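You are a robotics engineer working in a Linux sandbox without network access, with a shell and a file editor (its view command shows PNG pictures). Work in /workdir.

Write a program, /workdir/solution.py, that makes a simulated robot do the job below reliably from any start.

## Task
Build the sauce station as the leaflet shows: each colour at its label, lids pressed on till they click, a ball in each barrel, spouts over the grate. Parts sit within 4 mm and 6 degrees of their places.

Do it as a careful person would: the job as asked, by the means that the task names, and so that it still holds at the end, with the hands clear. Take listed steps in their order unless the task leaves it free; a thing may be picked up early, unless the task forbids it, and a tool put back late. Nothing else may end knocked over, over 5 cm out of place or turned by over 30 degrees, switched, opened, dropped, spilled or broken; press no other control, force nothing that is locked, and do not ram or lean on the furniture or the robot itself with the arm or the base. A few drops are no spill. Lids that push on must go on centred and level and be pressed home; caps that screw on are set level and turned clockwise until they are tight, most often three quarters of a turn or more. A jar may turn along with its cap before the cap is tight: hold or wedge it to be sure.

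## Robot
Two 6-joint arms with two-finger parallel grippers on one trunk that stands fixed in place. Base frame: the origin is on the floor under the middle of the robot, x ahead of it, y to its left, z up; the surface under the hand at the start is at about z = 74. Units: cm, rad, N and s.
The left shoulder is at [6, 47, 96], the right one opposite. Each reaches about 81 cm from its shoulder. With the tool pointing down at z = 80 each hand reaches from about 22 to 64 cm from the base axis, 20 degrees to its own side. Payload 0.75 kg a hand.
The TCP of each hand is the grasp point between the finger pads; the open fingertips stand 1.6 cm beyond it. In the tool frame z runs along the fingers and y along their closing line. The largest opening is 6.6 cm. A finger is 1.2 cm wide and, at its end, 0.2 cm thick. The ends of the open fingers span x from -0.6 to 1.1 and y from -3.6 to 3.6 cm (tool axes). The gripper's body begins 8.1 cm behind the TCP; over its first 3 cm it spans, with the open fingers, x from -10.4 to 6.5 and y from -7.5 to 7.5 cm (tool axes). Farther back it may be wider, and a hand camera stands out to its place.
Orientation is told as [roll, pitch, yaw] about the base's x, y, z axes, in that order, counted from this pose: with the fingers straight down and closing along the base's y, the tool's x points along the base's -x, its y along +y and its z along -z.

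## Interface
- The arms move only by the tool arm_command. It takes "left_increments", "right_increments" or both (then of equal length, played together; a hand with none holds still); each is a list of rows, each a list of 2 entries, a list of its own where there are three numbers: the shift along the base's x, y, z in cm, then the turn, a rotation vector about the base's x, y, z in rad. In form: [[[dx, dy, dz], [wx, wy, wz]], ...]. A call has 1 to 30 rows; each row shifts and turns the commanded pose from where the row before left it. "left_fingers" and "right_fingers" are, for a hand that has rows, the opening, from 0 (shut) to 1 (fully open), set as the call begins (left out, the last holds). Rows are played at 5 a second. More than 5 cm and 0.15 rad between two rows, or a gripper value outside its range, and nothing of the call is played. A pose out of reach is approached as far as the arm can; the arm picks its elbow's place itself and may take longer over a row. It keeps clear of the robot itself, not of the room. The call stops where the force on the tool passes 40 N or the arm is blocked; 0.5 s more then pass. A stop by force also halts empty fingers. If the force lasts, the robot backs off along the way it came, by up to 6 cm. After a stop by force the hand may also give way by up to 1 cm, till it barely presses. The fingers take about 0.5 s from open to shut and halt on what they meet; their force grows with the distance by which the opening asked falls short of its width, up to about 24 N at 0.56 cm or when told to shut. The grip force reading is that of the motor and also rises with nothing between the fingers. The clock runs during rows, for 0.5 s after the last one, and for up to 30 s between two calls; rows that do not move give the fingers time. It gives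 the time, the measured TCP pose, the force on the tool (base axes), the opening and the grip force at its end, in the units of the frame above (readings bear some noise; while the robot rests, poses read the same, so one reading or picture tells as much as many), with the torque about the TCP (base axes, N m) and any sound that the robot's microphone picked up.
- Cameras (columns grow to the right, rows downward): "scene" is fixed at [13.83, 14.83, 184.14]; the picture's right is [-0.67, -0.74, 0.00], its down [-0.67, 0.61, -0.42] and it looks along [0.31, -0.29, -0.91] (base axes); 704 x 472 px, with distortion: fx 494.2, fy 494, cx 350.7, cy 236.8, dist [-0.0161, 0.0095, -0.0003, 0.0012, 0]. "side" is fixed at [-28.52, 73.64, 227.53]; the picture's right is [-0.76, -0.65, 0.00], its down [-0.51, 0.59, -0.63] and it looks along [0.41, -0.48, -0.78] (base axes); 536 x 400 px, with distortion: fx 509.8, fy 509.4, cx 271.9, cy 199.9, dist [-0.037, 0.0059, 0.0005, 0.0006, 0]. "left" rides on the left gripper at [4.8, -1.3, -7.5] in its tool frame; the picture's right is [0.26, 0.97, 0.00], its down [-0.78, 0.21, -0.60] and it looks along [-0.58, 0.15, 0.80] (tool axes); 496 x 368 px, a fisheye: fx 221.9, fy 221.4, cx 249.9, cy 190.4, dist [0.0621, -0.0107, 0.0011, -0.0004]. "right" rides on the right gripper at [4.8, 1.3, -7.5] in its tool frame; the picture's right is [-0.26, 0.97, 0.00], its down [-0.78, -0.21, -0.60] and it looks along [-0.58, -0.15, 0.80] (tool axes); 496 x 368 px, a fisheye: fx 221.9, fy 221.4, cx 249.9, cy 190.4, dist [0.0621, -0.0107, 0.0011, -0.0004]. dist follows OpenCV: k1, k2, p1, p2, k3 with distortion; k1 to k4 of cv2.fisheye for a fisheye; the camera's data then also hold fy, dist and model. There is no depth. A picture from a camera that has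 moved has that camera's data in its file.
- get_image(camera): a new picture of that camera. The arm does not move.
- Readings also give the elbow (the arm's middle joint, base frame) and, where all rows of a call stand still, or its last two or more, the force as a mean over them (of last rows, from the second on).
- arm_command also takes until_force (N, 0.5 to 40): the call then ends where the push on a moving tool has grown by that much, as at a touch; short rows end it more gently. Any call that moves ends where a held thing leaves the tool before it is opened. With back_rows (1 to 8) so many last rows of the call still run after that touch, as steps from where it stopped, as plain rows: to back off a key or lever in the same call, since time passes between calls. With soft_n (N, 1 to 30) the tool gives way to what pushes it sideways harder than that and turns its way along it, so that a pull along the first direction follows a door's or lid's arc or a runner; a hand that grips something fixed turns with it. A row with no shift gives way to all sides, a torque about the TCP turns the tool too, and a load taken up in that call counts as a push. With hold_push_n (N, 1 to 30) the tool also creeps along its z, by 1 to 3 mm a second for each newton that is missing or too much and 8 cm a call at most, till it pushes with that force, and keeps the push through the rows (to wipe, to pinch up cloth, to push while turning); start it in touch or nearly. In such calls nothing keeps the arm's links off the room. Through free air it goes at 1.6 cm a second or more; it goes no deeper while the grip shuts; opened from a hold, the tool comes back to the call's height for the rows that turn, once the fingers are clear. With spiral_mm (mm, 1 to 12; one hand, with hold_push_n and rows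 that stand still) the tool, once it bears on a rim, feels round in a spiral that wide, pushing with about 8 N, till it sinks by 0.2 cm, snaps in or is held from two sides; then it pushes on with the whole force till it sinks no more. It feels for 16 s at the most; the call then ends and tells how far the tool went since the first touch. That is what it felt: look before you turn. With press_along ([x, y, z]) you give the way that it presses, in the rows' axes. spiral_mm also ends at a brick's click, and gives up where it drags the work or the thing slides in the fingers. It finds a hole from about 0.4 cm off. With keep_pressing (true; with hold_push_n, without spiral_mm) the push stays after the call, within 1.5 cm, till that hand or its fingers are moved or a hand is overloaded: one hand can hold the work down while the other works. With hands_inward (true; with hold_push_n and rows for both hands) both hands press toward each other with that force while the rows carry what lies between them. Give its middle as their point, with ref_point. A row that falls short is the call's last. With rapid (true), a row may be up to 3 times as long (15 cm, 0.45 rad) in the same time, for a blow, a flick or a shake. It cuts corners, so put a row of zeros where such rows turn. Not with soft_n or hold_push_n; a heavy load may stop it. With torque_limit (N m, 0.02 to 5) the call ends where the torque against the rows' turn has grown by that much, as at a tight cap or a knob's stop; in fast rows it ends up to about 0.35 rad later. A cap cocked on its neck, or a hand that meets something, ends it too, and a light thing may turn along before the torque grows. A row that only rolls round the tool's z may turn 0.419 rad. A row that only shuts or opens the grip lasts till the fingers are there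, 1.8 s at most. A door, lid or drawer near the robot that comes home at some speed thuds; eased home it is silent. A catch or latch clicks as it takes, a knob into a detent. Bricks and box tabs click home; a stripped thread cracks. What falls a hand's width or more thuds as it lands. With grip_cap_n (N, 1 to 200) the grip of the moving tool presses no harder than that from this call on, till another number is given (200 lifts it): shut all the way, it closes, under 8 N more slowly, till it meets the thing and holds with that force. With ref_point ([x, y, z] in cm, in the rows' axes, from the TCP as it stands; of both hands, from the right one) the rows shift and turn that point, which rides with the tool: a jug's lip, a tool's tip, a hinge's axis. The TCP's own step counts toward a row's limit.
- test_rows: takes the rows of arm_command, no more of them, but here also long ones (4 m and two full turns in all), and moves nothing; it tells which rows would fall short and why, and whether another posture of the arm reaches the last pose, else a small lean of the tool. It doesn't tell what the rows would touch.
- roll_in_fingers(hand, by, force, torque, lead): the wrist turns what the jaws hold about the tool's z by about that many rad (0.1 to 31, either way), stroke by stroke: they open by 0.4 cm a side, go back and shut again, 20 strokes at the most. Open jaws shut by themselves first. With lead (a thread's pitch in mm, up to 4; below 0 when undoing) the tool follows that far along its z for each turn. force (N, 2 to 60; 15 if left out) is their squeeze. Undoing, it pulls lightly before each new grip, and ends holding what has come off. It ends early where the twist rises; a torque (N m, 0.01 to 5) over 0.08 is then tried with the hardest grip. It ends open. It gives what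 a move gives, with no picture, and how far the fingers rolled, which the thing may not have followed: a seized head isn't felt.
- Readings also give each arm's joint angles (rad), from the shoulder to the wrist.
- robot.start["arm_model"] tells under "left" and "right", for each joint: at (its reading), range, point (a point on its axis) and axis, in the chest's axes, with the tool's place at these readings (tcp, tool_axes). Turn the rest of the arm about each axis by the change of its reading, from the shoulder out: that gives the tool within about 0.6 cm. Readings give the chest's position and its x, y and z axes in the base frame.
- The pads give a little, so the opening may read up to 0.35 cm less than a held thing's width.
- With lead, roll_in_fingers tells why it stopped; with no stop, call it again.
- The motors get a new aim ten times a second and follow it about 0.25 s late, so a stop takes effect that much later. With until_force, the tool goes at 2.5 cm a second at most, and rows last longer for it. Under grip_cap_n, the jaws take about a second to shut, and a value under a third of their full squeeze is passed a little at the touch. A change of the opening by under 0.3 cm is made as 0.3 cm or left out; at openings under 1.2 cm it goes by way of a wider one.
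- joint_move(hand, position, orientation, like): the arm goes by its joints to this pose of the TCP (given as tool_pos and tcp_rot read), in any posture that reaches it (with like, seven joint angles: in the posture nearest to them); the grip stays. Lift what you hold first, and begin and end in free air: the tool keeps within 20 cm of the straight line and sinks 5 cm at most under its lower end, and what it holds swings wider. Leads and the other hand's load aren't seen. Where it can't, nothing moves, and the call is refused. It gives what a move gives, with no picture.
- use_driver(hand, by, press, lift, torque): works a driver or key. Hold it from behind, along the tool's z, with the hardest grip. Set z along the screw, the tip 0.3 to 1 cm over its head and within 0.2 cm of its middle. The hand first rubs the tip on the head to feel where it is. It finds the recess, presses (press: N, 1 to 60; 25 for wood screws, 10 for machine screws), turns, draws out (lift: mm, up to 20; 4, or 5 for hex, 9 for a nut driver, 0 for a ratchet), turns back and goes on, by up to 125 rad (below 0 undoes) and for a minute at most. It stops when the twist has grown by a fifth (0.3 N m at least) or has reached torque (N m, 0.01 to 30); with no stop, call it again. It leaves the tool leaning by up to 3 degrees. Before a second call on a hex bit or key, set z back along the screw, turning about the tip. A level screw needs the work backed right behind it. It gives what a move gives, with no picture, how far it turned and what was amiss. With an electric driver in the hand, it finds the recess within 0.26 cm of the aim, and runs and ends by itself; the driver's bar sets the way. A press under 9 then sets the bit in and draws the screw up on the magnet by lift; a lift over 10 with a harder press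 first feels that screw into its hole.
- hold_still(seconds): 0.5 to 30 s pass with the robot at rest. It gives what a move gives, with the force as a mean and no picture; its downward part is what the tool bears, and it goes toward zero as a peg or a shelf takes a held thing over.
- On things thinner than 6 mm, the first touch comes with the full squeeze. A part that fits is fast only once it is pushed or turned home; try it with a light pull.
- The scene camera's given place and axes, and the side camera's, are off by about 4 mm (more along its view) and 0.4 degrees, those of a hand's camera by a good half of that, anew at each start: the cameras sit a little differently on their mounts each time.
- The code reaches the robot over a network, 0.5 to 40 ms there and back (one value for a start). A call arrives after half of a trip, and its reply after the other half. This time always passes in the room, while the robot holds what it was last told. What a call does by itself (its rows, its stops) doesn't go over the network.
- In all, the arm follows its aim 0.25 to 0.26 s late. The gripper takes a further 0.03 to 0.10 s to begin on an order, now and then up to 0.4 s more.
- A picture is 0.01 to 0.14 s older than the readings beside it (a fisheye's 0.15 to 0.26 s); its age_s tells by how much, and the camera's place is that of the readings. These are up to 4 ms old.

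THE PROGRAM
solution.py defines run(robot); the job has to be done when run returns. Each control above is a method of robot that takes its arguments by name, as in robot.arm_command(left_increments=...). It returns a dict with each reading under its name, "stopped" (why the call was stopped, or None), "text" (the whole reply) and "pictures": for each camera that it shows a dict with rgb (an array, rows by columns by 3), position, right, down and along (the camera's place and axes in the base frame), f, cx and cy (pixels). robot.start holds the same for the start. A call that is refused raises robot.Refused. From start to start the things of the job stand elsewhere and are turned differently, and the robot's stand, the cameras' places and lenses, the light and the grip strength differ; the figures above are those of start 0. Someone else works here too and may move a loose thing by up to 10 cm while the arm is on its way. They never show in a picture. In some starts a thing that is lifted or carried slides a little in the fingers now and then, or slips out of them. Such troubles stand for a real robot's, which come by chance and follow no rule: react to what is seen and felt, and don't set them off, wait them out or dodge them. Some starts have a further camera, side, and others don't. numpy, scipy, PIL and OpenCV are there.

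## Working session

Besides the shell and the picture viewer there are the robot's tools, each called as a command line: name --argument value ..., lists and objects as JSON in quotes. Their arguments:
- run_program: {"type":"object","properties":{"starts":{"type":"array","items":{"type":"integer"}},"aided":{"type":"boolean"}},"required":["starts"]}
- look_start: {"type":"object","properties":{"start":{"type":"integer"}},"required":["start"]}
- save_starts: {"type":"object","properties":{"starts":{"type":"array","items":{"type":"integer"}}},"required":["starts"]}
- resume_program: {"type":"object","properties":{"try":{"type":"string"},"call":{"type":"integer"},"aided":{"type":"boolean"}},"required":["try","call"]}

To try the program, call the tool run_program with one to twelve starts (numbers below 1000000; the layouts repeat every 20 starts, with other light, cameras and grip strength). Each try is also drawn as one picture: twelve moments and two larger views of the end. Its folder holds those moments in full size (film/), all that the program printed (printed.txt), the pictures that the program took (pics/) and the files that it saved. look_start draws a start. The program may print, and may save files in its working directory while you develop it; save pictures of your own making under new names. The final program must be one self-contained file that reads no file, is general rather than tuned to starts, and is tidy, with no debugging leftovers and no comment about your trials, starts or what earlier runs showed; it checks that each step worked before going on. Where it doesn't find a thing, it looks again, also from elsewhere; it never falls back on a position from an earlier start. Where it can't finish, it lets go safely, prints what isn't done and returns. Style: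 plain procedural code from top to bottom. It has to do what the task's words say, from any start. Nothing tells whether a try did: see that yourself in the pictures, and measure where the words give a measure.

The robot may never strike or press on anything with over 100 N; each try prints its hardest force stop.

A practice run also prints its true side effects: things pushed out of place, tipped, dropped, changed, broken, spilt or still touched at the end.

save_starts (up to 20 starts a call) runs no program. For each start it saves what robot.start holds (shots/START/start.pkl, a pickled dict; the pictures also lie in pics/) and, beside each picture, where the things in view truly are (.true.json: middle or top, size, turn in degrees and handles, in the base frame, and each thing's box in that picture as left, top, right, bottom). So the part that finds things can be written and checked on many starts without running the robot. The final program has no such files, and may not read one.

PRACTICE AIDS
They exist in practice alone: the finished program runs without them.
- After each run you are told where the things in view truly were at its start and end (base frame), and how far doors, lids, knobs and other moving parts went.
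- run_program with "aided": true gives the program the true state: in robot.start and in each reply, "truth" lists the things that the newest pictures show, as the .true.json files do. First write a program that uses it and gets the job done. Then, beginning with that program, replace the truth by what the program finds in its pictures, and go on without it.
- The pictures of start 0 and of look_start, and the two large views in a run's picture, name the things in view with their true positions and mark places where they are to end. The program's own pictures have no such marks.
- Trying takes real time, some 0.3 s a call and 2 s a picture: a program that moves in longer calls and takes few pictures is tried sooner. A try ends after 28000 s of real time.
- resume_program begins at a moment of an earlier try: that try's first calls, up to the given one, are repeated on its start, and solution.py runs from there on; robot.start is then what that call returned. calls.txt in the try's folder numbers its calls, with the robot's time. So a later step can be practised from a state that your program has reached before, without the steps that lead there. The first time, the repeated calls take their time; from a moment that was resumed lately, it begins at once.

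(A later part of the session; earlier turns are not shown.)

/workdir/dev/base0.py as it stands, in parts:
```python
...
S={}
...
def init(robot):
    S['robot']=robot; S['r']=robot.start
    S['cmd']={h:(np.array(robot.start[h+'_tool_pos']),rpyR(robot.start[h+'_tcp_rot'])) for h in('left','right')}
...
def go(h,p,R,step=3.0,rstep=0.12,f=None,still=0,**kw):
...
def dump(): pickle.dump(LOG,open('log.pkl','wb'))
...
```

View /workdir/tmp/a.png

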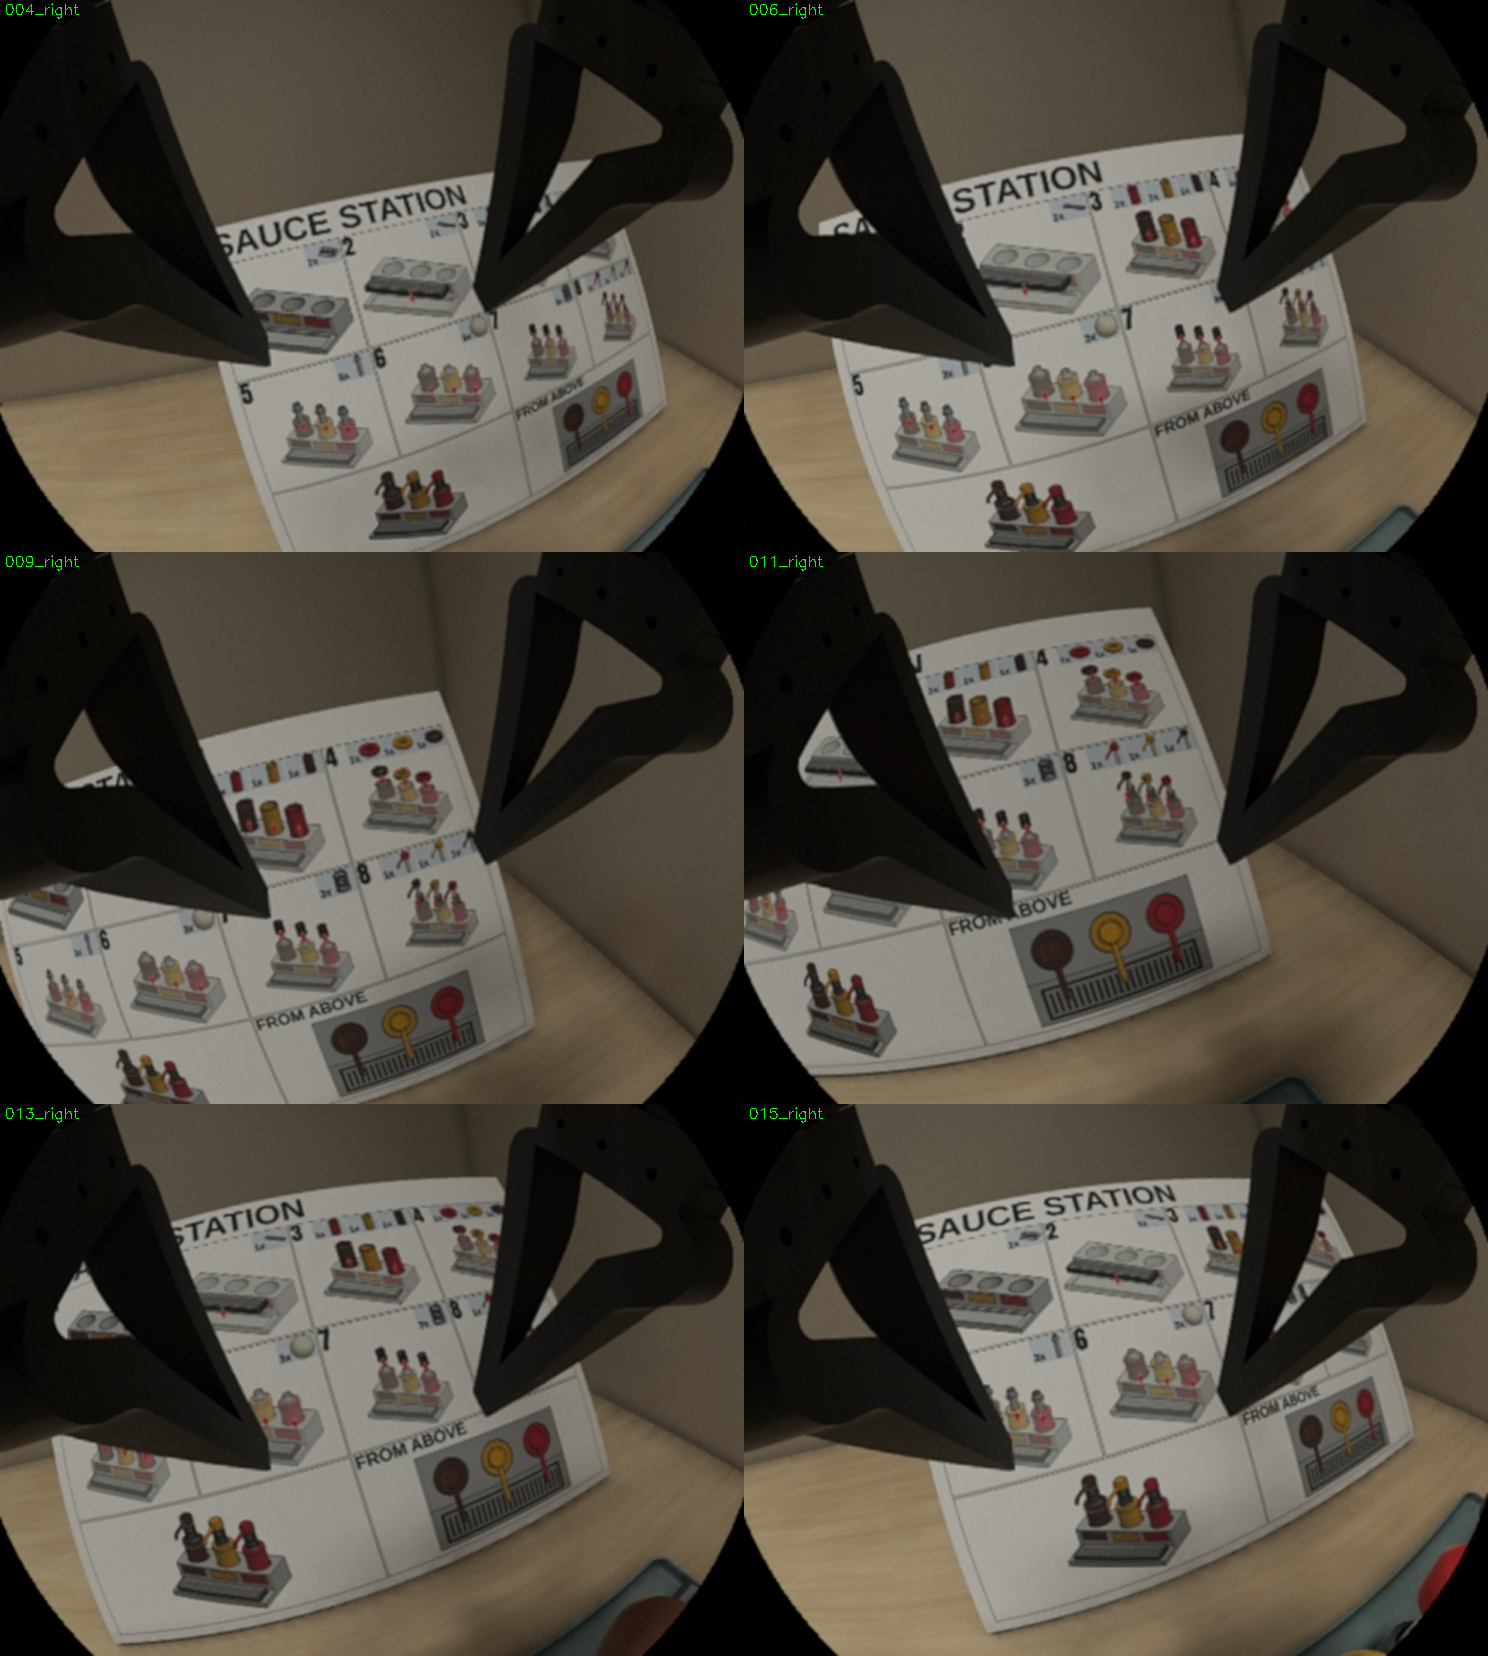

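View /workdir/tmp/b.png

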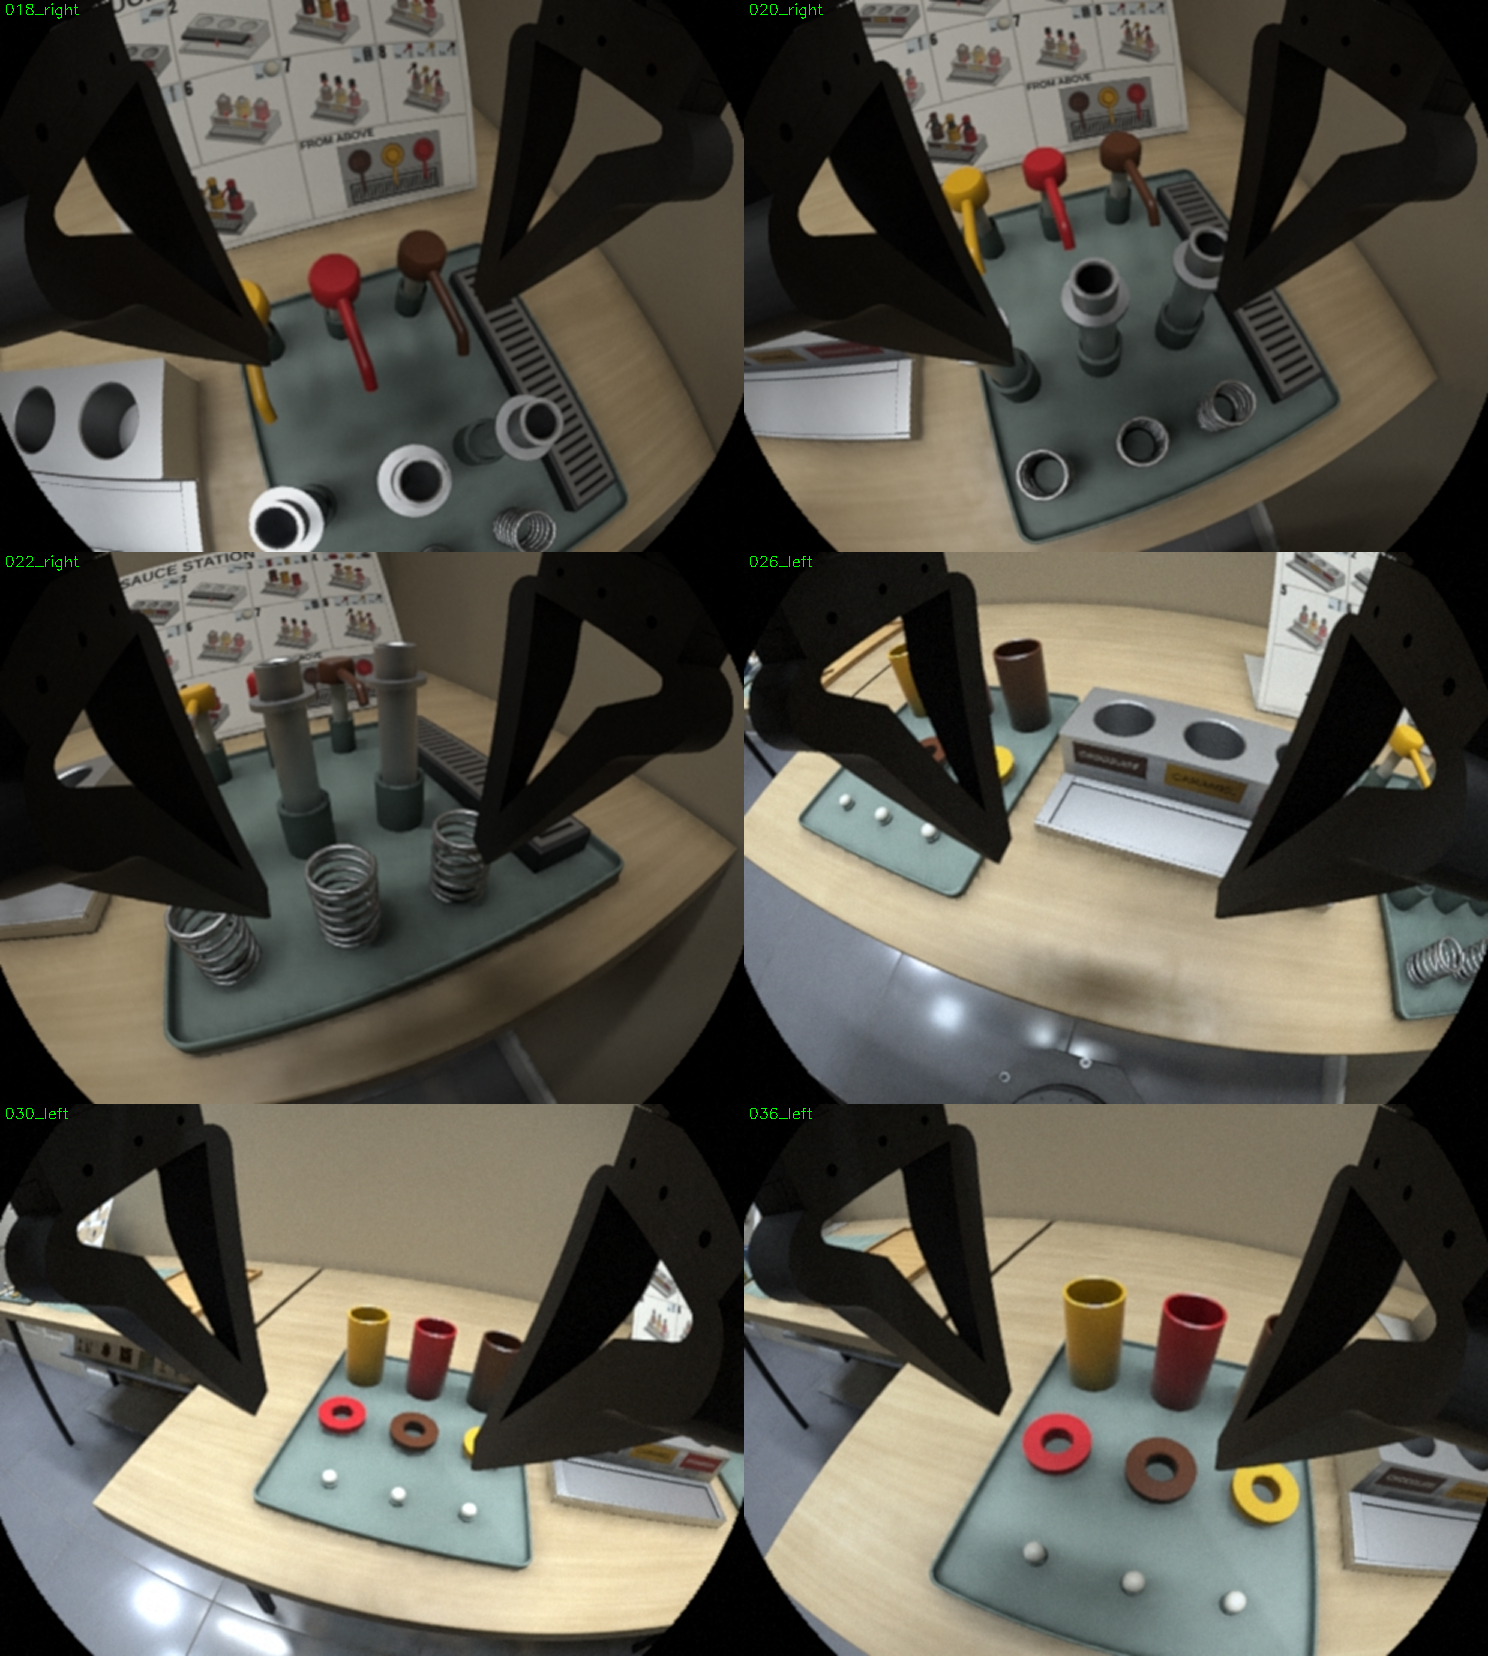

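```bash
cd /workdir; cat > dev/kin.py <<'E'
import numpy as np
from scipy.spatial.transform import Rotation as Rot
R0=np.diag([-1.,1.,-1.])
def rpyR(r): return Rot.from_euler('xyz',r).as_matrix()@R0
def Rz(a): c,s=np.cos(a),np.sin(a); return np.array([[c,-s,0],[s,c,0],[0,0,1.]])
def Ry(a): c,s=np.cos(a),np.sin(a); return np.array([[c,0,s],[0,1,0],[-s,0,c]])
def Rx(a): c,s=np.cos(a),np.sin(a); return np.array([[1,0,0],[0,c,-s],[0,s,c]])
SH={'left':np.array([6,47,96.]),'right':np.array([6,-47,96.])}
SG={'left':np.array([-1,1,1,-1,1,-1.]),'right':np.ones(6)}
LT=19.97
def qread(r,h): return np.array(r[h+'_joint angles'])[[0,1,3,4,5,6]]*SG[h]
def fk(h,q):
    A=Rz(q[0])@Ry(q[1]); e=SH[h]+A@[6,0,30]; B=A@Ry(q[2]); w=e+B@[0,0,30]
    R=B@Rz(q[3])@Ry(q[4])@Rz(q[5])
    return w+LT*R[:,2],R
def ik(h,p,R,like):
    w=p-LT*R[:,2]-SH[h]; r=np.hypot(w[0],w[1]); d=np.linalg.norm(w); L=np.hypot(6,30); o=np.arctan2(6,30)
    c=(d*d-L*L-900)/(60*L)
    if c>1: return None
    b=np.arccos(c); q=np.zeros(6); q[0]=np.arctan2(w[1],w[0])
    q[1]=np.arctan2(r,w[2])-np.arctan2(30*np.sin(b),L+30*c)-o; q[2]=b+o
    M=(Rz(q[0])@Ry(q[1]+q[2])).T@R
    best=None
    for s in(1,-1):
        t=q.copy(); t[4]=s*np.arccos(np.clip(M[2,2],-1,1)); t[3]=np.arctan2(s*M[1,2],s*M[0,2]); t[5]=np.arctan2(s*M[2,1],-s*M[2,0])
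        if best is None or np.abs(t-like).sum()<np.abs(best-like).sum(): best=t
    return best
def tool(az,tilt,roll=0):
    return Rz(np.radians(az))@Ry(-np.radians(tilt))@R0@Rz(np.radians(roll))
E
python3 -c "
import sys;sys.path.insert(0,'dev')
from kin import *
import pickle
np.set_printoptions(precision=3,suppress=True,linewidth=200)
L=pickle.load(open('runs/002_start0/log.pkl','rb'))
for tag,c,pic,r in L[:-1]:
    q=qread(r,c); p,R=fk(c,q); P=np.array(r[c+'_tool_pos']); Q=rpyR(r[c+'_tcp_rot'])
    cam=pic['pictures'][c]
    print(c,q,p-P,np.degrees(Rot.from_matrix(R@Q.T).as_rotvec()),ik(c,P,Q,q)-q, Q.T@(cam['position']-P), Q.T@cam['along'],Q.T@cam['right'])
print(pic.keys(), pic['text'], pic['taken'], [t['name'] for t in pic['truth']])
"
cat dev/kin.py dev/base0.py > solution.py; cat >> solution.py <<'E'
def run(robot):
    init(robot)
    rng=np.random.default_rng(0)
    D=[]
    t0=time.time()
    for h,p,R in [('right',[50,-3,100],tool(45,35)),('right',[48,-35,100],tool(10,35)),('right',[40,-40,102],tool(0,0)),('left',[50,3,100],tool(-45,35)),('left',[45,25,100],tool(-25,30))]:
        p=np.array(p,float)
        go(h,p,R,still=2)
        q0=ik(h,p,R,qread(S['r'],h)); q=q0.copy()
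        for k in range(36):
            if k<12: q=q0+rng.uniform(-1,1,6)*0.06
            else: q=q+rng.uniform(-1,1,6)*0.012
            r=go(h,*fk(h,q),still=0 if k%3 else 2)
            D.append((h,q.copy(),r))
            if k%6==0:
                r=S['r']=robot.hold_still(seconds=1.0); D.append((h,q.copy(),r))
    print(time.time()-t0)
    print(robot.test_rows(left_increments=[[[40,0,0],[0,0,0]]]))
    pickle.dump(D,open('fr.pkl','wb'))
E
```

```text
right [ 0.428  0.319  1.333 -0.358  0.873  0.569] [0.05  0.008 0.106] [-0.04  -0.055 -0.027] [-0.    -0.001  0.005  0.001 -0.003  0.001] [ 4.767  1.405 -7.38 ] [-0.578 -0.152  0.802] [-0.255  0.967 -0.   ]
right [ 0.414  0.764  0.691 -0.262  1.127  0.449] [-0.001  0.018  0.045] [-0.019  0.012  0.029] [-0.    -0.001  0.003 -0.    -0.003  0.001] [ 4.761  1.361 -7.404] [-0.576 -0.152  0.803] [-0.255  0.967 -0.   ]
right [ 0.237  0.642  0.972 -0.168  0.972  0.29 ] [0.023 0.027 0.034] [0.012 0.052 0.083] [ 0.    -0.002  0.004 -0.002 -0.003  0.003] [ 4.772  1.367 -7.407] [-0.576 -0.151  0.803] [-0.254  0.967 -0.001]
right [ 0.002  0.578  1.084 -0.002  0.904  0.003] [ 0.041 -0.037 -0.046] [-0.021  0.023 -0.019] [ 0.001 -0.002  0.002  0.    -0.001  0.   ] [ 4.782  1.35  -7.398] [-0.576 -0.152  0.803] [-0.256  0.967 -0.   ]
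right [ 0.     0.56   1.4    0.003  0.599 -0.003] [ 0.013 -0.046 -0.019] [-0.031  0.023  0.015] [ 0.001 -0.001  0.001 -0.    -0.001  0.001] [ 4.802  1.345 -7.393] [-0.577 -0.152  0.802] [-0.255  0.967 -0.   ]
right [ 0.218  0.564  1.347 -0.211  0.639  0.349] [ 0.038 -0.026 -0.021] [-0.032  0.023  0.008] [ 0.001 -0.002  0.002 -0.    -0.001  0.001] [ 4.774  1.37  -7.39 ] [-0.577 -0.152  0.803] [-0.254  0.967  0.   ]
right [ 0.426  0.696  1.115 -0.342  0.792  0.595] [ 0.019  0.085 -0.045] [-0.018  0.048  0.16 ] [-0.001 -0.002  0.003 -0.002 -0.001  0.003] [ 4.752  1.386 -7.372] [-0.576 -0.152  0.803] [-0.255  0.967 -0.   ]
right [ 0.227  0.37   1.438 -0.002  1.347  0.229] [ 0.04  -0.005 -0.018] [ 0.003 -0.079 -0.033] [ 0.    -0.001  0.     0.     0.002 -0.   ] [ 4.745  1.368 -7.401] [-0.576 -0.153  0.803] [-0.256  0.967  0.001]
right [0.283 0.093 1.923 0.    1.143 0.281] [ 0.046  0.05  -0.023] [0.01  0.042 0.112] [-0.001 -0.002  0.002 -0.    -0.001  0.001] [ 4.749  1.343 -7.402] [-0.576 -0.152  0.803] [-0.254  0.967  0.   ]
right [ 0.417 -0.047  2.562 -0.436  0.347  0.812] [0.056 0.03  0.026] [ 0.053  0.078 -0.051] [ 0.001 -0.001  0.003 -0.007 -0.002  0.007] [ 4.756  1.36  -7.384] [-0.577 -0.151  0.803] [-0.253  0.967 -0.   ]
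left [-1.08   1.075  0.265 -0.     1.799 -1.079] [ 0.032 -0.043  0.047] [-0.131 -0.07  -0.057] [-0.    -0.005  0.012  0.    -0.004 -0.001] [ 4.76 -1.25 -7.4 ] [-0.577  0.153  0.802] [0.256 0.967 0.   ]
left [-1.079  1.075  0.278 -0.     1.794 -1.079] [ 0.009  0.009 -0.013] [0.044 0.032 0.   ] [-0.    -0.005  0.009  0.    -0.005 -0.   ] [ 4.755 -1.25  -7.436] [-0.576  0.152  0.803] [0.257 0.966 0.001]
left [-0.958 -0.199  2.138  0.316  1.033 -1.089] [ 0.035 -0.058  0.005] [ 0.004 -0.008 -0.156] [-0.    -0.002  0.002  0.     0.001 -0.003] [ 4.81  -1.224 -7.384] [-0.577  0.153  0.803] [0.257 0.966 0.   ]
left [-0.93   0.052  2.344  0.506  0.576 -1.33 ] [ 0.001 -0.001 -0.022] [-0.017  0.077 -0.067] [-0.001 -0.001  0.     0.003  0.001 -0.004] [ 4.804 -1.236 -7.394] [-0.577  0.152  0.802] [0.257 0.967 0.001]
left [-0.597  0.213  1.775  0.11   1.007 -0.644] [ 0.016 -0.001  0.015] [ 0.07   0.022 -0.073] [ 0.    -0.001  0.002 -0.001 -0.002 -0.001] [ 4.774 -1.28  -7.391] [-0.576  0.153  0.803] [ 0.256  0.967 -0.   ]
dict_keys(['stopped', 'text', 'taken', 'truth', 'pictures']) taken  ['sauce station', 'brown sauce jar', 'pump barrel', 'valve ball', 'pump spring', 'brown plunger', 'yellow sauce jar', 'pump barrel', 'valve ball', 'pump spring', 'yellow plunger', 'red sauce jar', 'pump barrel', 'valve ball', 'pump spring', 'red plunger']
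```

run_program --starts '[0,1]'

```text
start 0: the program ran to its end; ended at 229 s after 216 calls; force stops 0; side effects: none; picture: runs/003_start0/film.png
truly, at the start (base frame, cm): sauce station middle [50.4, -8.9, 77.3], turned -95.0 degrees; brown sauce jar middle [59.7, 12.4, 79.4], turned -93.0 degrees; pump barrel middle [44.5, -30.9, 80.4], turned -87.0 degrees; valve ball middle [41.5, 29.1, 75.2], turned -93.0 degrees; pump spring middle [37.0, -31.8, 76.6], turned -87.0 degrees; brown plunger middle [55.8, -43.6, 79.1], turned -87.0 degrees; yellow sauce jar middle [60.6, 29.8, 79.4], turned -93.0 degrees; pump barrel middle [44.8, -37.5, 80.4], turned -87.0 degrees; valve ball middle [41.2, 22.1, 75.2], turned -93.0 degrees; pump spring middle [37.4, -38.2, 76.6], turned -87.0 degrees; yellow plunger middle [55.1, -30.4, 79.1], turned -87.0 degrees; red sauce jar middle [60.1, 21.1, 79.4], turned -93.0 degrees; pump barrel middle [45.1, -44.1, 80.4], turned -87.0 degrees; valve ball middle [40.8, 15.1, 75.2], turned -93.0 degrees; pump spring middle [37.7, -44.5, 76.6], turned -87.0 degrees; red plunger middle [55.4, -37.0, 79.1], turned -87.0 degrees
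truly, at the end (base frame, cm): sauce station middle [50.4, -8.9, 77.3], turned -95.0 degrees; brown sauce jar middle [59.7, 12.4, 79.4], turned -93.0 degrees; pump barrel middle [44.5, -30.9, 80.4], turned -87.0 degrees; valve ball middle [41.5, 29.1, 75.2], turned -93.0 degrees; pump spring middle [37.0, -31.8, 76.6], turned -87.0 degrees; brown plunger middle [55.8, -43.6, 79.1], turned -87.0 degrees; yellow sauce jar middle [60.6, 29.8, 79.4], turned -93.0 degrees; pump barrel middle [44.8, -37.5, 80.4], turned -87.0 degrees; valve ball middle [41.2, 22.1, 75.2], turned -93.0 degrees; pump spring middle [37.4, -38.2, 76.6], turned -87.0 degrees; yellow plunger middle [55.1, -30.4, 79.1], turned -87.0 degrees; red sauce jar middle [60.1, 21.1, 79.4], turned -93.0 degrees; pump barrel middle [45.1, -44.1, 80.4], turned -87.0 degrees; valve ball middle [40.8, 15.1, 75.2], turned -93.0 degrees; pump spring middle [37.7, -44.5, 76.6], turned -87.0 degrees; red plunger middle [55.4, -37.0, 79.1], turned -87.0 degrees
.17 0.03 0.73] rot [-1.3  0.6 -0.3] F [3.5, -1.6, 1.6] w 6.6 None []
left t 209.5 cmd [42.5  24.1  97.34] err [0.1  0.06 0.9 ] rot [-1.2  0.2 -0.1] F [1.5, -0.6, 2.3] w 6.6 None []
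left t 211.8 cmd [42.3  24.6  97.05] err [ 0.05 -0.17  0.91] rot [-1.4  0.5 -0.8] F [2.0, -0.9, 2.1] w 6.6 None []
left t 212.5 cmd [42.17 24.26 96.91] err [0.04 0.07 0.96] rot [-1.2  0.  -0.4] F [1.0, -1.2, 2.8] w 6.6 None []
left t 213.6 cmd [42.09 24.28 97.  ] err [-0.   -0.07  0.83] rot [-1.2  0.2 -0.4] F [0.7, -0.8, 0.6] w 6.6 None []
left t 214.4 cmd [42.2  23.64 97.5 ] err [-0.26  0.25  0.37] rot [-0.6  1.2 -0.2] F [-5.4, 3.5, -2.0] w 6.6 None []
left t 215.2 cmd [42.28 23.72 97.52] err [-0.25  0.13  0.42] rot [-0.7  1.3 -0.5] F [-2.6, 1.3, -0.2] w 6.6 None []
left t 216.4 cmd [42.15 23.06 98.13] err [-0.11  0.2   0.11] rot [-0.5  1.2 -0.5] F [-3.3, 3.5, -4.2] w 6.6 None []
left t 218.6 cmd [41.87 22.55 97.91] err [-0.19  0.25  0.44] rot [-0.9  0.7 -0.2] F [-5.2, 3.7, -2.9] w 6.6 None []
left t 219.5 cmd [42.34 22.66 98.24] err [-0.33  0.    0.57] rot [-1.2  0.9 -0.4] F [-5.9, 3.9, -2.7] w 6.6 None []
left t 220.6 cmd [42.1  22.38 98.62] err [-0.11  0.14  0.26] rot [-0.8  1.1 -0.1] F [0.3, 0.8, -0.6] w 6.6 None []
left t 221.3 cmd [42.41 22.55 98.77] err [-0.27  0.07  0.24] rot [-0.7  1.3 -0.8] F [-0.9, 1.0, -2.0] w 6.6 None []
left t 222.1 cmd [42.9  22.46 99.33] err [-0.29  0.16  0.02] rot [-0.3  1.4 -0.7] F [-2.1, 1.5, -2.2] w 6.6 None []
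left t 223.2 cmd [43.06 22.57 99.17] err [-0.25  0.12  0.23] rot [-0.5  1.1 -1. ] F [-2.0, 0.2, 0.6] w 6.6 None []
left t 225.5 cmd [43.29 22.56 99.43] err [-0.24  0.26  0.06] rot [-0.4  1.3 -0.4] F [-4.0, 2.6, -2.9] w 6.6 None []
left t 226.2 cmd [43.6  22.15 99.42] err [-0.26  0.34  0.59] rot [-0.7  0.8 -0.4] F [-5.5, 3.7, -1.3] w 6.6 None []
left t 227.4 cmd [43.56 22.83 99.12] err [-0.02 -0.07  0.83] rot [-1.3  0.1 -0.6] F [1.2, -2.6, 3.2] w 6.6 None []
left t 228.1 cmd [43.92 23.21 99.44] err [-0.2   0.05  0.43] rot [-0.9  0.6 -0.9] F [-4.0, 1.6, -2.5] w 6.6 None []
left t 228.9 cmd [44.05 23.49 99.26] err [-0.22  0.02  0.61] rot [-0.8  0.7 -0.7] F [-4.0, 1.0, -1.2] w 6.6 None []
70.64114022254944
{'stopped': None, 'text': 'left hand would fall short: row 1 (row 1: the arm is stretched; short by 16.4 cm and 0.0 rad; no clear posture reaches the last pose from here)', 'left hand would fall short': 'row 1 (row 1: the arm is stretched; short by 16.4 cm and 0.0 rad; no clear posture reaches the last pose from here)', 'pictures': {}}

start 1: the program ran to its end; ended at 225 s after 216 calls; force stops 0; side effects: none; picture: runs/003_start1/film.png
truly, at the start (base frame, cm): sauce station middle [43.6, -4.4, 77.3], turned -88.0 degrees; brown sauce jar middle [53.8, 17.5, 79.4], turned -90.0 degrees; pump barrel middle [40.7, -24.7, 80.4], turned -87.0 degrees; valve ball middle [34.8, 33.2, 75.2], turned -90.0 degrees; pump spring middle [33.2, -25.7, 76.6], turned -87.0 degrees; brown plunger middle [52.0, -37.3, 79.1], turned -87.0 degrees; yellow sauce jar middle [53.8, 34.9, 79.4], turned -90.0 degrees; pump barrel middle [41.0, -31.3, 80.4], turned -87.0 degrees; valve ball middle [34.8, 26.2, 75.2], turned -90.0 degrees; pump spring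 middle [33.5, -32.1, 76.6], turned -87.0 degrees; yellow plunger middle [51.3, -24.1, 79.1], turned -87.0 degrees; red sauce jar middle [53.8, 26.2, 79.4], turned -90.0 degrees; pump barrel middle [41.4, -37.9, 80.4], turned -87.0 degrees; valve ball middle [34.8, 19.2, 75.2], turned -90.0 degrees; pump spring middle [33.9, -38.4, 76.6], turned -87.0 degrees; red plunger middle [51.6, -30.7, 79.1], turned -87.0 degrees
truly, at the end (base frame, cm): sauce station middle [43.6, -4.4, 77.3], turned -88.0 degrees; brown sauce jar middle [53.8, 17.5, 79.4], turned -90.0 degrees; pump barrel middle [40.7, -24.7, 80.4], turned -87.0 degrees; valve ball middle [34.8, 33.2, 75.2], turned -90.0 degrees; pump spring middle [33.2, -25.7, 76.6], turned -87.0 degrees; brown plunger middle [52.0, -37.3, 79.1], turned -87.0 degrees; yellow sauce jar middle [53.8, 34.9, 79.4], turned -90.0 degrees; pump barrel middle [41.0, -31.3, 80.4], turned -87.0 degrees; valve ball middle [34.8, 26.2, 75.2], turned -90.0 degrees; pump spring middle [33.5, -32.1, 76.6], turned -87.0 degrees; yellow plunger middle [51.3, -24.1, 79.1], turned -87.0 degrees; red sauce jar middle [53.8, 26.2, 79.4], turned -90.0 degrees; pump barrel middle [41.4, -37.9, 80.4], turned -87.0 degrees; valve ball middle [34.8, 19.2, 75.2], turned -90.0 degrees; pump spring middle [33.9, -38.4, 76.6], turned -87.0 degrees; red plunger middle [51.6, -30.7, 79.1], turned -87.0 degrees
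.    0.78] rot [-1.   0.4 -0.5] F [3.7, -1.0, 2.8] w 6.6 None []
left t 206.3 cmd [42.5  24.1  97.34] err [ 0.06 -0.12  1.19] rot [-1.3 -0.1 -0.5] F [0.7, -0.8, 2.1] w 6.6 None []
left t 208.5 cmd [42.3  24.6  97.05] err [-0.08 -0.24  0.94] rot [-1.3  0.1 -0.9] F [2.6, -1.7, 1.5] w 6.6 None []
left t 209.3 cmd [42.17 24.26 96.91] err [0.01 0.11 1.02] rot [-1.1 -0.2 -0.3] F [1.6, 0.2, 3.3] w 6.6 None []
left t 210.4 cmd [42.09 24.28 97.  ] err [-0.11 -0.05  0.88] rot [-1.2  0.1 -0.8] F [-2.5, -0.1, 0.4] w 6.6 None []
left t 211.2 cmd [42.2  23.64 97.5 ] err [-0.25  0.28  0.55] rot [-0.6  1.1 -0.2] F [-4.1, 2.9, -1.0] w 6.6 None []
left t 211.9 cmd [42.28 23.72 97.52] err [-0.16  0.16  0.6 ] rot [-0.7  0.8 -0.5] F [-0.6, 1.7, 0.1] w 6.6 None []
left t 213.1 cmd [42.15 23.06 98.13] err [-0.09  0.21  0.36] rot [-0.4  1.  -0.5] F [-1.8, 3.2, -2.1] w 6.6 None []
left t 215.3 cmd [41.87 22.55 97.91] err [-0.15  0.22  0.6 ] rot [-0.7  0.2 -0.4] F [-3.4, 1.8, -0.8] w 6.6 None []
left t 216.0 cmd [42.34 22.66 98.24] err [-0.43  0.07  0.55] rot [-0.8  0.7 -0.7] F [-5.6, 3.0, -1.1] w 6.6 None []
left t 217.2 cmd [42.1  22.38 98.62] err [-0.19  0.19  0.3 ] rot [-0.6  0.8 -0.5] F [-3.2, 3.1, -1.5] w 6.6 None []
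left t 217.9 cmd [42.41 22.55 98.77] err [-0.37 -0.03  0.22] rot [-0.4  0.7 -0.9] F [-1.9, 1.6, -0.4] w 6.6 None []
left t 218.6 cmd [42.9  22.46 99.33] err [-0.4   0.06  0.22] rot [-0.4  1.1 -0.7] F [-3.3, 1.7, -2.7] w 6.6 None []
left t 219.7 cmd [43.06 22.57 99.17] err [-0.22 -0.05  0.49] rot [-0.6  0.5 -0.7] F [-0.3, -0.6, 0.3] w 6.6 None []
left t 222.0 cmd [43.29 22.56 99.43] err [-0.32  0.04  0.27] rot [-0.8  1.  -0.2] F [-3.4, 1.8, -0.8] w 6.6 None []
left t 222.7 cmd [43.6  22.15 99.42] err [-0.2   0.22  0.8 ] rot [-0.8  0.7 -0.4] F [-5.2, 4.5, -2.2] w 6.6 None []
left t 223.8 cmd [43.56 22.83 99.12] err [-0.02 -0.18  1.01] rot [-1.2  0.1 -0.7] F [1.7, -1.9, 1.8] w 6.6 None []
left t 224.6 cmd [43.92 23.21 99.44] err [-0.21 -0.12  0.63] rot [-1.   0.5 -0.7] F [-3.1, 2.1, -1.7] w 6.6 None []
left t 225.3 cmd [44.05 23.49 99.26] err [-0.13 -0.07  0.83] rot [-0.8  0.4 -0.8] F [-0.5, -0.6, 1.3] w 6.6 None []
69.77129554748535
{'stopped': None, 'text': 'left hand would fall short: row 1 (row 1: the arm is stretched; short by 16.4 cm and 0.0 rad; no clear posture reaches the last pose from here)', 'left hand would fall short': 'row 1 (row 1: the arm is stretched; short by 16.4 cm and 0.0 rad; no clear posture reaches the last pose from here)', 'pictures': {}}
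```

```bash
cd /workdir; python3 -c "
import sys;sys.path.insert(0,'dev')
from kin import *
import pickle
np.set_printoptions(precision=0,suppress=True,linewidth=220)
D=pickle.load(open('runs/003_start0/fr.pkl','rb'))
pq=None
for i,(h,qc,r) in enumerate(D[:42]):
    q=ik(h,np.array(r[h+'_tool_pos']),rpyR(r[h+'_tcp_rot']),qc)
    if pq is not None: print(i,'%.1f'%(r['time']-t),'dc',(qc-pc)*1e3,'dq',(q-pq)*1e3,'e',(q-qc)*1e3,'ejoint',(qread(r,h)-qc)*1e3)
    pq,pc,t=q,qc,r['time']
for s in (0,1):
  D=pickle.load(open(f'runs/003_start{s}/fr.pkl','rb'))
  for b in range(5):
    Q=np.array([ik(h,np.array(r[h+'_tool_pos']),rpyR(r[h+'_tcp_rot']),qc) for h,qc,r in D[b*42:b*42+42]]); C=np.array([d[1] for d in D[b*42:b*42+42]])
    dq=np.diff(Q,axis=0); e=(Q-C)[1:]*1e3
    print(s,D[b*42][0],np.round(C.mean(0)*57.3),' | '.join('%.0f(%.1f) %.0f(%.1f)'%(e[dq[:,j]>.005,j].mean(),e[dq[:,j]>.005,j].std(),e[dq[:,j]<-.005,j].mean(),e[dq[:,j]<-.005,j].std()) for j in range(6)))
"
```

```text
1 1.6 dc [0. 0. 0. 0. 0. 0.] dq [ 1.  1. -2. -2.  0.  1.] e [ -5.  18.  21.   9. -16. -17.] ejoint [ -6.  21.  17.  11. -13. -19.]
2 1.1 dc [  -4.   55.   60.  110.    0. -109.] dq [ -0.  23.  57. 106.  -1. -96.] e [ -2. -14.  18.   5. -16.  -3.] ejoint [ -2. -13.  15.   6. -14.  -3.]
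3 1.2 dc [ 30. -84.  22. -91.   6.  65.] dq [ 24. -24.   9. -87.  17.  57.] e [ -8.  45.   5.   9.  -5. -11.] ejoint [ -8.  47.   3.   8.  -3. -10.]
4 1.3 dc [-67.  47. -84.  -6. -23.  13.] dq [-60.  -3. -66.  -5. -28.  12.] e [ -1.  -4.  23.  10. -10. -11.] ejoint [ -0.  -4.  24.  12. -10. -15.]
5 1.1 dc [ 38.  -5. 116. 103.   2.   0.] dq [ 36.  -1. 103.  91.  -1.   8.] e [ -3.  -0.  10.  -2. -12.  -4.] ejoint [ -3.   3.   5.  -2. -10.  -6.]
6 1.0 dc [   9.    1. -103.  -31.  -19.  -41.] dq [  3.   4. -86. -35. -18. -37.] e [ -8.   3.  28.  -6. -12.  -0.] ejoint [-7.  6. 23. -8. -8. -0.]
7 1.5 dc [-24.  60.  96. -44.   6.   1.] dq [-14.  48.  82. -33.   2.  -3.] e [  2.  -9.  14.   5. -15.  -4.] ejoint [  1.  -6.   9.   5. -12.  -5.]
8 1.5 dc [0. 0. 0. 0. 0. 0.] dq [ 0.  1. -0. -1.  0.  3.] e [  2.  -8.  13.   4. -14.  -2.] ejoint [  1.  -6.   9.   5. -12.  -5.]
9 1.3 dc [ 13. -66. -65.  64. -41.  36.] dq [  8. -22. -58.  60. -34.  34.] e [-3. 36. 21.  0. -7. -3.] ejoint [-3. 38. 19.  0. -6. -6.]
10 1.1 dc [-61.  59.  47. -78.  78. -68.] dq [-57.  11.  42. -71.  63. -66.] e [  2. -12.  15.   7. -22.  -2.] ejoint [  2.  -9.  12.   7. -19.  -3.]
11 1.6 dc [ 30. -82. -40.  67. -78.  -1.] dq [ 23. -33. -39.  65. -64.  -6.] e [-5. 37. 16.  5. -9. -7.] ejoint [-5. 40. 12.  6. -7. -7.]
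12 0.7 dc [  8.   6. -43. -26.   8.  74.] dq [  9.   1. -38. -23.   2.  72.] e [ -4.  31.  22.   9. -15.  -9.] ejoint [ -4.  32.  20.   9. -16. -11.]
13 1.2 dc [-25.  89.  33. -57.  40.  31.] dq [-19.  45.  29. -60.  38.  29.] e [  1. -13.  18.   6. -17. -11.] ejoint [  1. -12.  16.   5. -17. -11.]
14 1.2 dc [-1. 11. -0. -2.  3. 12.] dq [-3. 12.  1. -1.  4. 13.] e [ -1. -12.  19.   6. -16. -10.] ejoint [  1. -10.  16.   5. -15.  -9.]
15 1.5 dc [0. 0. 0. 0. 0. 0.] dq [-0. -0.  1.  0. -1. -0.] e [ -1. -12.  21.   6. -17. -10.] ejoint [ -1. -10.  18.   5. -15.  -9.]
16 0.8 dc [11. -1.  6. -0.  1.  7.] dq [ 7.  1.  2. -5.  1.  9.] e [ -4. -10.  17.   2. -17.  -7.] ejoint [ -5.  -8.  14.   0. -14.  -5.]
17 0.7 dc [-2.  6.  5. 10. -9.  5.] dq [ 1.  0.  9. 10. -9.  8.] e [ -1. -15.  21.   2. -17.  -5.] ejoint [ -1. -12.  16.   2. -15.  -5.]
18 1.1 dc [ 10.  11. -12.   9.  12.  11.] dq [ 7. 14. -1. 11.  8.  6.] e [ -5. -12.  31.   3. -21. -10.] ejoint [ -4.  -9.  28.   4. -18. -11.]
19 0.8 dc [-8. 11.  9.  8. -0. -6.] dq [-2. 11. -3.  5.  4. -0.] e [  2. -13.  18.   1. -17.  -4.] ejoint [  1. -11.  18.   1. -18.  -5.]
20 0.7 dc [ 7. 10. -6.  1. -1. 10.] dq [ 3.  9.  3. -1. -2. 11.] e [ -3. -14.  26.  -1. -18.  -3.] ejoint [ -3. -12.  24.  -2. -16.  -4.]
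21 1.2 dc [-11.   6.   3. -11.   5. -12.] dq [-7.  9.  0. -2.  3. -7.] e [  1. -10.  24.   8. -20.   1.] ejoint [  1.  -8.  21.   9. -18.   1.]
22 1.5 dc [0. 0. 0. 0. 0. 0.] dq [-0.  1. -2. -1.  2.  2.] e [  1.  -9.  22.   7. -18.   4.] ejoint [  1.  -8.  21.   9. -18.   1.]
23 0.9 dc [  6.   0.  10. -10.   8. -10.] dq [ -0.   0.   2.  -9.  12. -14.] e [ -5. -10.  14.   8. -15.  -0.] ejoint [ -5.  -6.   9.   8. -12.  -2.]
24 0.7 dc [-4. -2. 11.  1. -6. -6.] dq [  2.   0.  21.  -4. -12.  -3.] e [  1.  -8.  23.   3. -21.   3.] ejoint [ -0.  -5.  19.   4. -18.   1.]
25 1.2 dc [ 9. -7. -9. -5.  2.  1.] dq [ 5.  1. -7. -5.  8. -2.] e [ -3.  -0.  25.   3. -15.  -1.] ejoint [ -3.   2.  23.   3. -13.  -0.]
26 0.7 dc [ 7.  1. -5. -2.  8.  3.] dq [ 6.  1. -6. -1.  8.  3.] e [ -5.  -0.  25.   4. -15.  -1.] ejoint [ -6.   1.  24.   5. -14.  -4.]
27 0.8 dc [11. -3.  1.  2.  8. -9.] dq [13. -2.  3. -0. -1. -9.] e [ -3.   1.  26.   1. -24.  -1.] ejoint [ -3.   4.  22.   2. -21.  -2.]
28 1.1 dc [ -2.  10. -11.   8.  -2.   8.] dq [  0.  -0. -10.   9.   5.   1.] e [ -1.  -9.  27.   2. -17.  -8.] ejoint [ -1.  -6.  22.   4. -13. -10.]
29 1.5 dc [0. 0. 0. 0. 0. 0.] dq [-0.  1. -2.  0.  1. -0.] e [ -1.  -8.  25.   2. -16.  -9.] ejoint [ -1.  -6.  22.   4. -13. -10.]
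30 0.8 dc [-12.  -3. -10.   4.  -5.   5.] dq [ -9.   2. -14.   6.   2.   4.] e [  1.  -3.  21.   5.  -8. -10.] ejoint [  0.  -3.  20.   7.  -8. -13.]
31 0.7 dc [ 11.  -9.   9. -11.  -3.  -2.] dq [  4.  -1.   6.  -7. -11.   5.] e [ -5.   4.  18.   8. -16.  -3.] ejoint [ -5.   7.  14.   9. -14.  -4.]
32 1.2 dc [-0. 11.  7. -5. -6.  9.] dq [ 0.  2.  4. -2. -4. -1.] e [ -4.  -5.  15.  10. -15. -13.] ejoint [ -4.  -4.  14.  10. -15. -13.]
33 0.7 dc [ 9.  0. -4. 12. -4. -8.] dq [11. -0.  2. -2. -8.  5.] e [ -3.  -5.  21.  -3. -18.  -1.] ejoint [ -3.  -5.  20.  -2. -18.  -2.]
34 0.7 dc [ 9.  7.  4. 11. 10.  6.] dq [ 8. -1.  4. 12.  7.  6.] e [ -4. -13.  21.  -2. -22.  -0.] ejoint [ -4. -12.  18.  -1. -21.  -3.]
35 1.2 dc [ 9. -6. -9.  4.  5. -8.] dq [10.  1. -4.  3. 11. -4.] e [ -2.  -6.  26.  -3. -16.   3.] ejoint [ -2.  -6.  25.  -3. -14.   2.]
36 1.5 dc [0. 0. 0. 0. 0. 0.] dq [ 0. -0. -0. -0. -1.  0.] e [ -2.  -6.  26.  -4. -17.   4.] ejoint [ -2.  -4.  23.  -3. -14.   2.]
37 0.7 dc [-3. 10.  1.  2. -7.  1.] dq [ 0.  3. -1.  1. -8. -3.] e [  1. -14.  23.  -5. -17.   0.] ejoint [  0. -12.  21.  -3. -16.  -1.]
38 0.8 dc [  1. -10.  12.   2. -12.   7.] dq [-1. -1.  3. 10. -5. -3.] e [ -0.  -5.  15.   4. -10. -10.] ejoint [ -0.  -2.  10.   4.  -5. -10.]
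39 1.1 dc [11.  2. -4. -7.  4. -7.] dq [ 8.  1. -1. -9.  1. -1.] e [ -4.  -6.  18.   3. -13.  -3.] ejoint [-5. -4. 14.  4. -9. -5.]
40 0.8 dc [  2.   2.  11. -10.  -0.   6.] dq [  2.   1.   8. -11.  -4.   6.] e [ -3.  -8.  14.   2. -17.  -3.] ejoint [ -5.  -5.  10.   5. -13.  -6.]
41 0.7 dc [ -8.  -3. -10.   5. -10.  -3.] dq [-2. -0. -1.  3. -4. -4.] e [  3.  -5.  24.   0. -12.  -4.] ejoint [ 3. -2. 20. -1. -8. -5.]
0 right [45. 35. 62. -1. 52.  3.] -4(1.4) 1(0.9) | -12(1.6) 39(4.4) | 16(5.0) 23(3.5) | 2(2.5) 6(4.2) | -16(4.7) -14(4.6) | -7(3.6) -2(2.5)
0 right [ 21.  -3. 115.  -7.  35.  14.] -3(1.6) 3(0.6) | -15(2.2) 18(2.2) | 2(2.7) 16(3.0) | 1(2.9) -1(5.2) | -8(3.0) -3(3.4) | 1(6.1) -3(4.8)
0 right [10. -1. 99.  2. 85. 10.] -4(1.5) 1(2.6) | -18(2.2) 16(1.6) | -0(1.8) 13(3.4) | -3(2.2) 2(2.4) | -8(2.6) -1(1.5) | -5(3.5) 3(2.4)
0 left [-43.  33.  65.   2.  52.  -3.] 7(0.8) 12(0.8) | -9(2.6) 40(2.5) | -13(7.5) -9(7.1) | -39(4.2) -32(3.1) | 16(2.9) 21(6.1) | 26(3.3) 31(3.6)
0 left [-32.   1. 107.   3.  45.  -9.] 11(1.0) 15(1.5) | -20(0.0) 17(3.2) | -18(3.0) -4(3.0) | -43(6.1) -37(3.6) | 19(4.5) 25(3.8) | 39(4.8) 42(5.2)
1 right [45. 35. 62. -1. 52.  3.] -3(1.3) 4(5.5) | -8(10.4) 41(4.8) | 20(6.1) 34(7.6) | -0(4.5) 1(5.8) | -23(3.8) -15(7.7) | -11(14.8) -9(12.0)
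1 right [ 21.  -3. 115.  -7.  35.  14.] -0(3.2) 3(2.7) | -18(1.4) 15(5.0) | 12(3.3) 27(3.9) | -9(5.6) -1(5.6) | -15(3.2) -7(5.1) | 6(6.5) 5(8.0)
1 right [10. -1. 99.  2. 85. 10.] -0(3.1) 4(1.3) | -19(2.1) 14(4.2) | 9(3.2) 21(4.3) | -4(2.4) 0(2.2) | -13(3.7) -5(1.1) | -2(2.1) 3(2.1)
1 left [-43.  33.  65.   2.  52.  -3.] 5(2.5) 11(2.5) | -9(2.6) 38(5.4) | -9(9.6) -2(6.8) | -35(2.7) -29(4.4) | 12(3.2) 17(5.7) | 26(6.0) 28(4.9)
1 left [-32.   1. 107.   3.  45.  -9.] 10(3.2) 15(3.1) | -23(0.0) 14(4.7) | -15(1.3) -6(6.6) | -40(6.9) -35(3.6) | 20(6.0) 21(6.0) | 38(5.5) 40(7.6)
```

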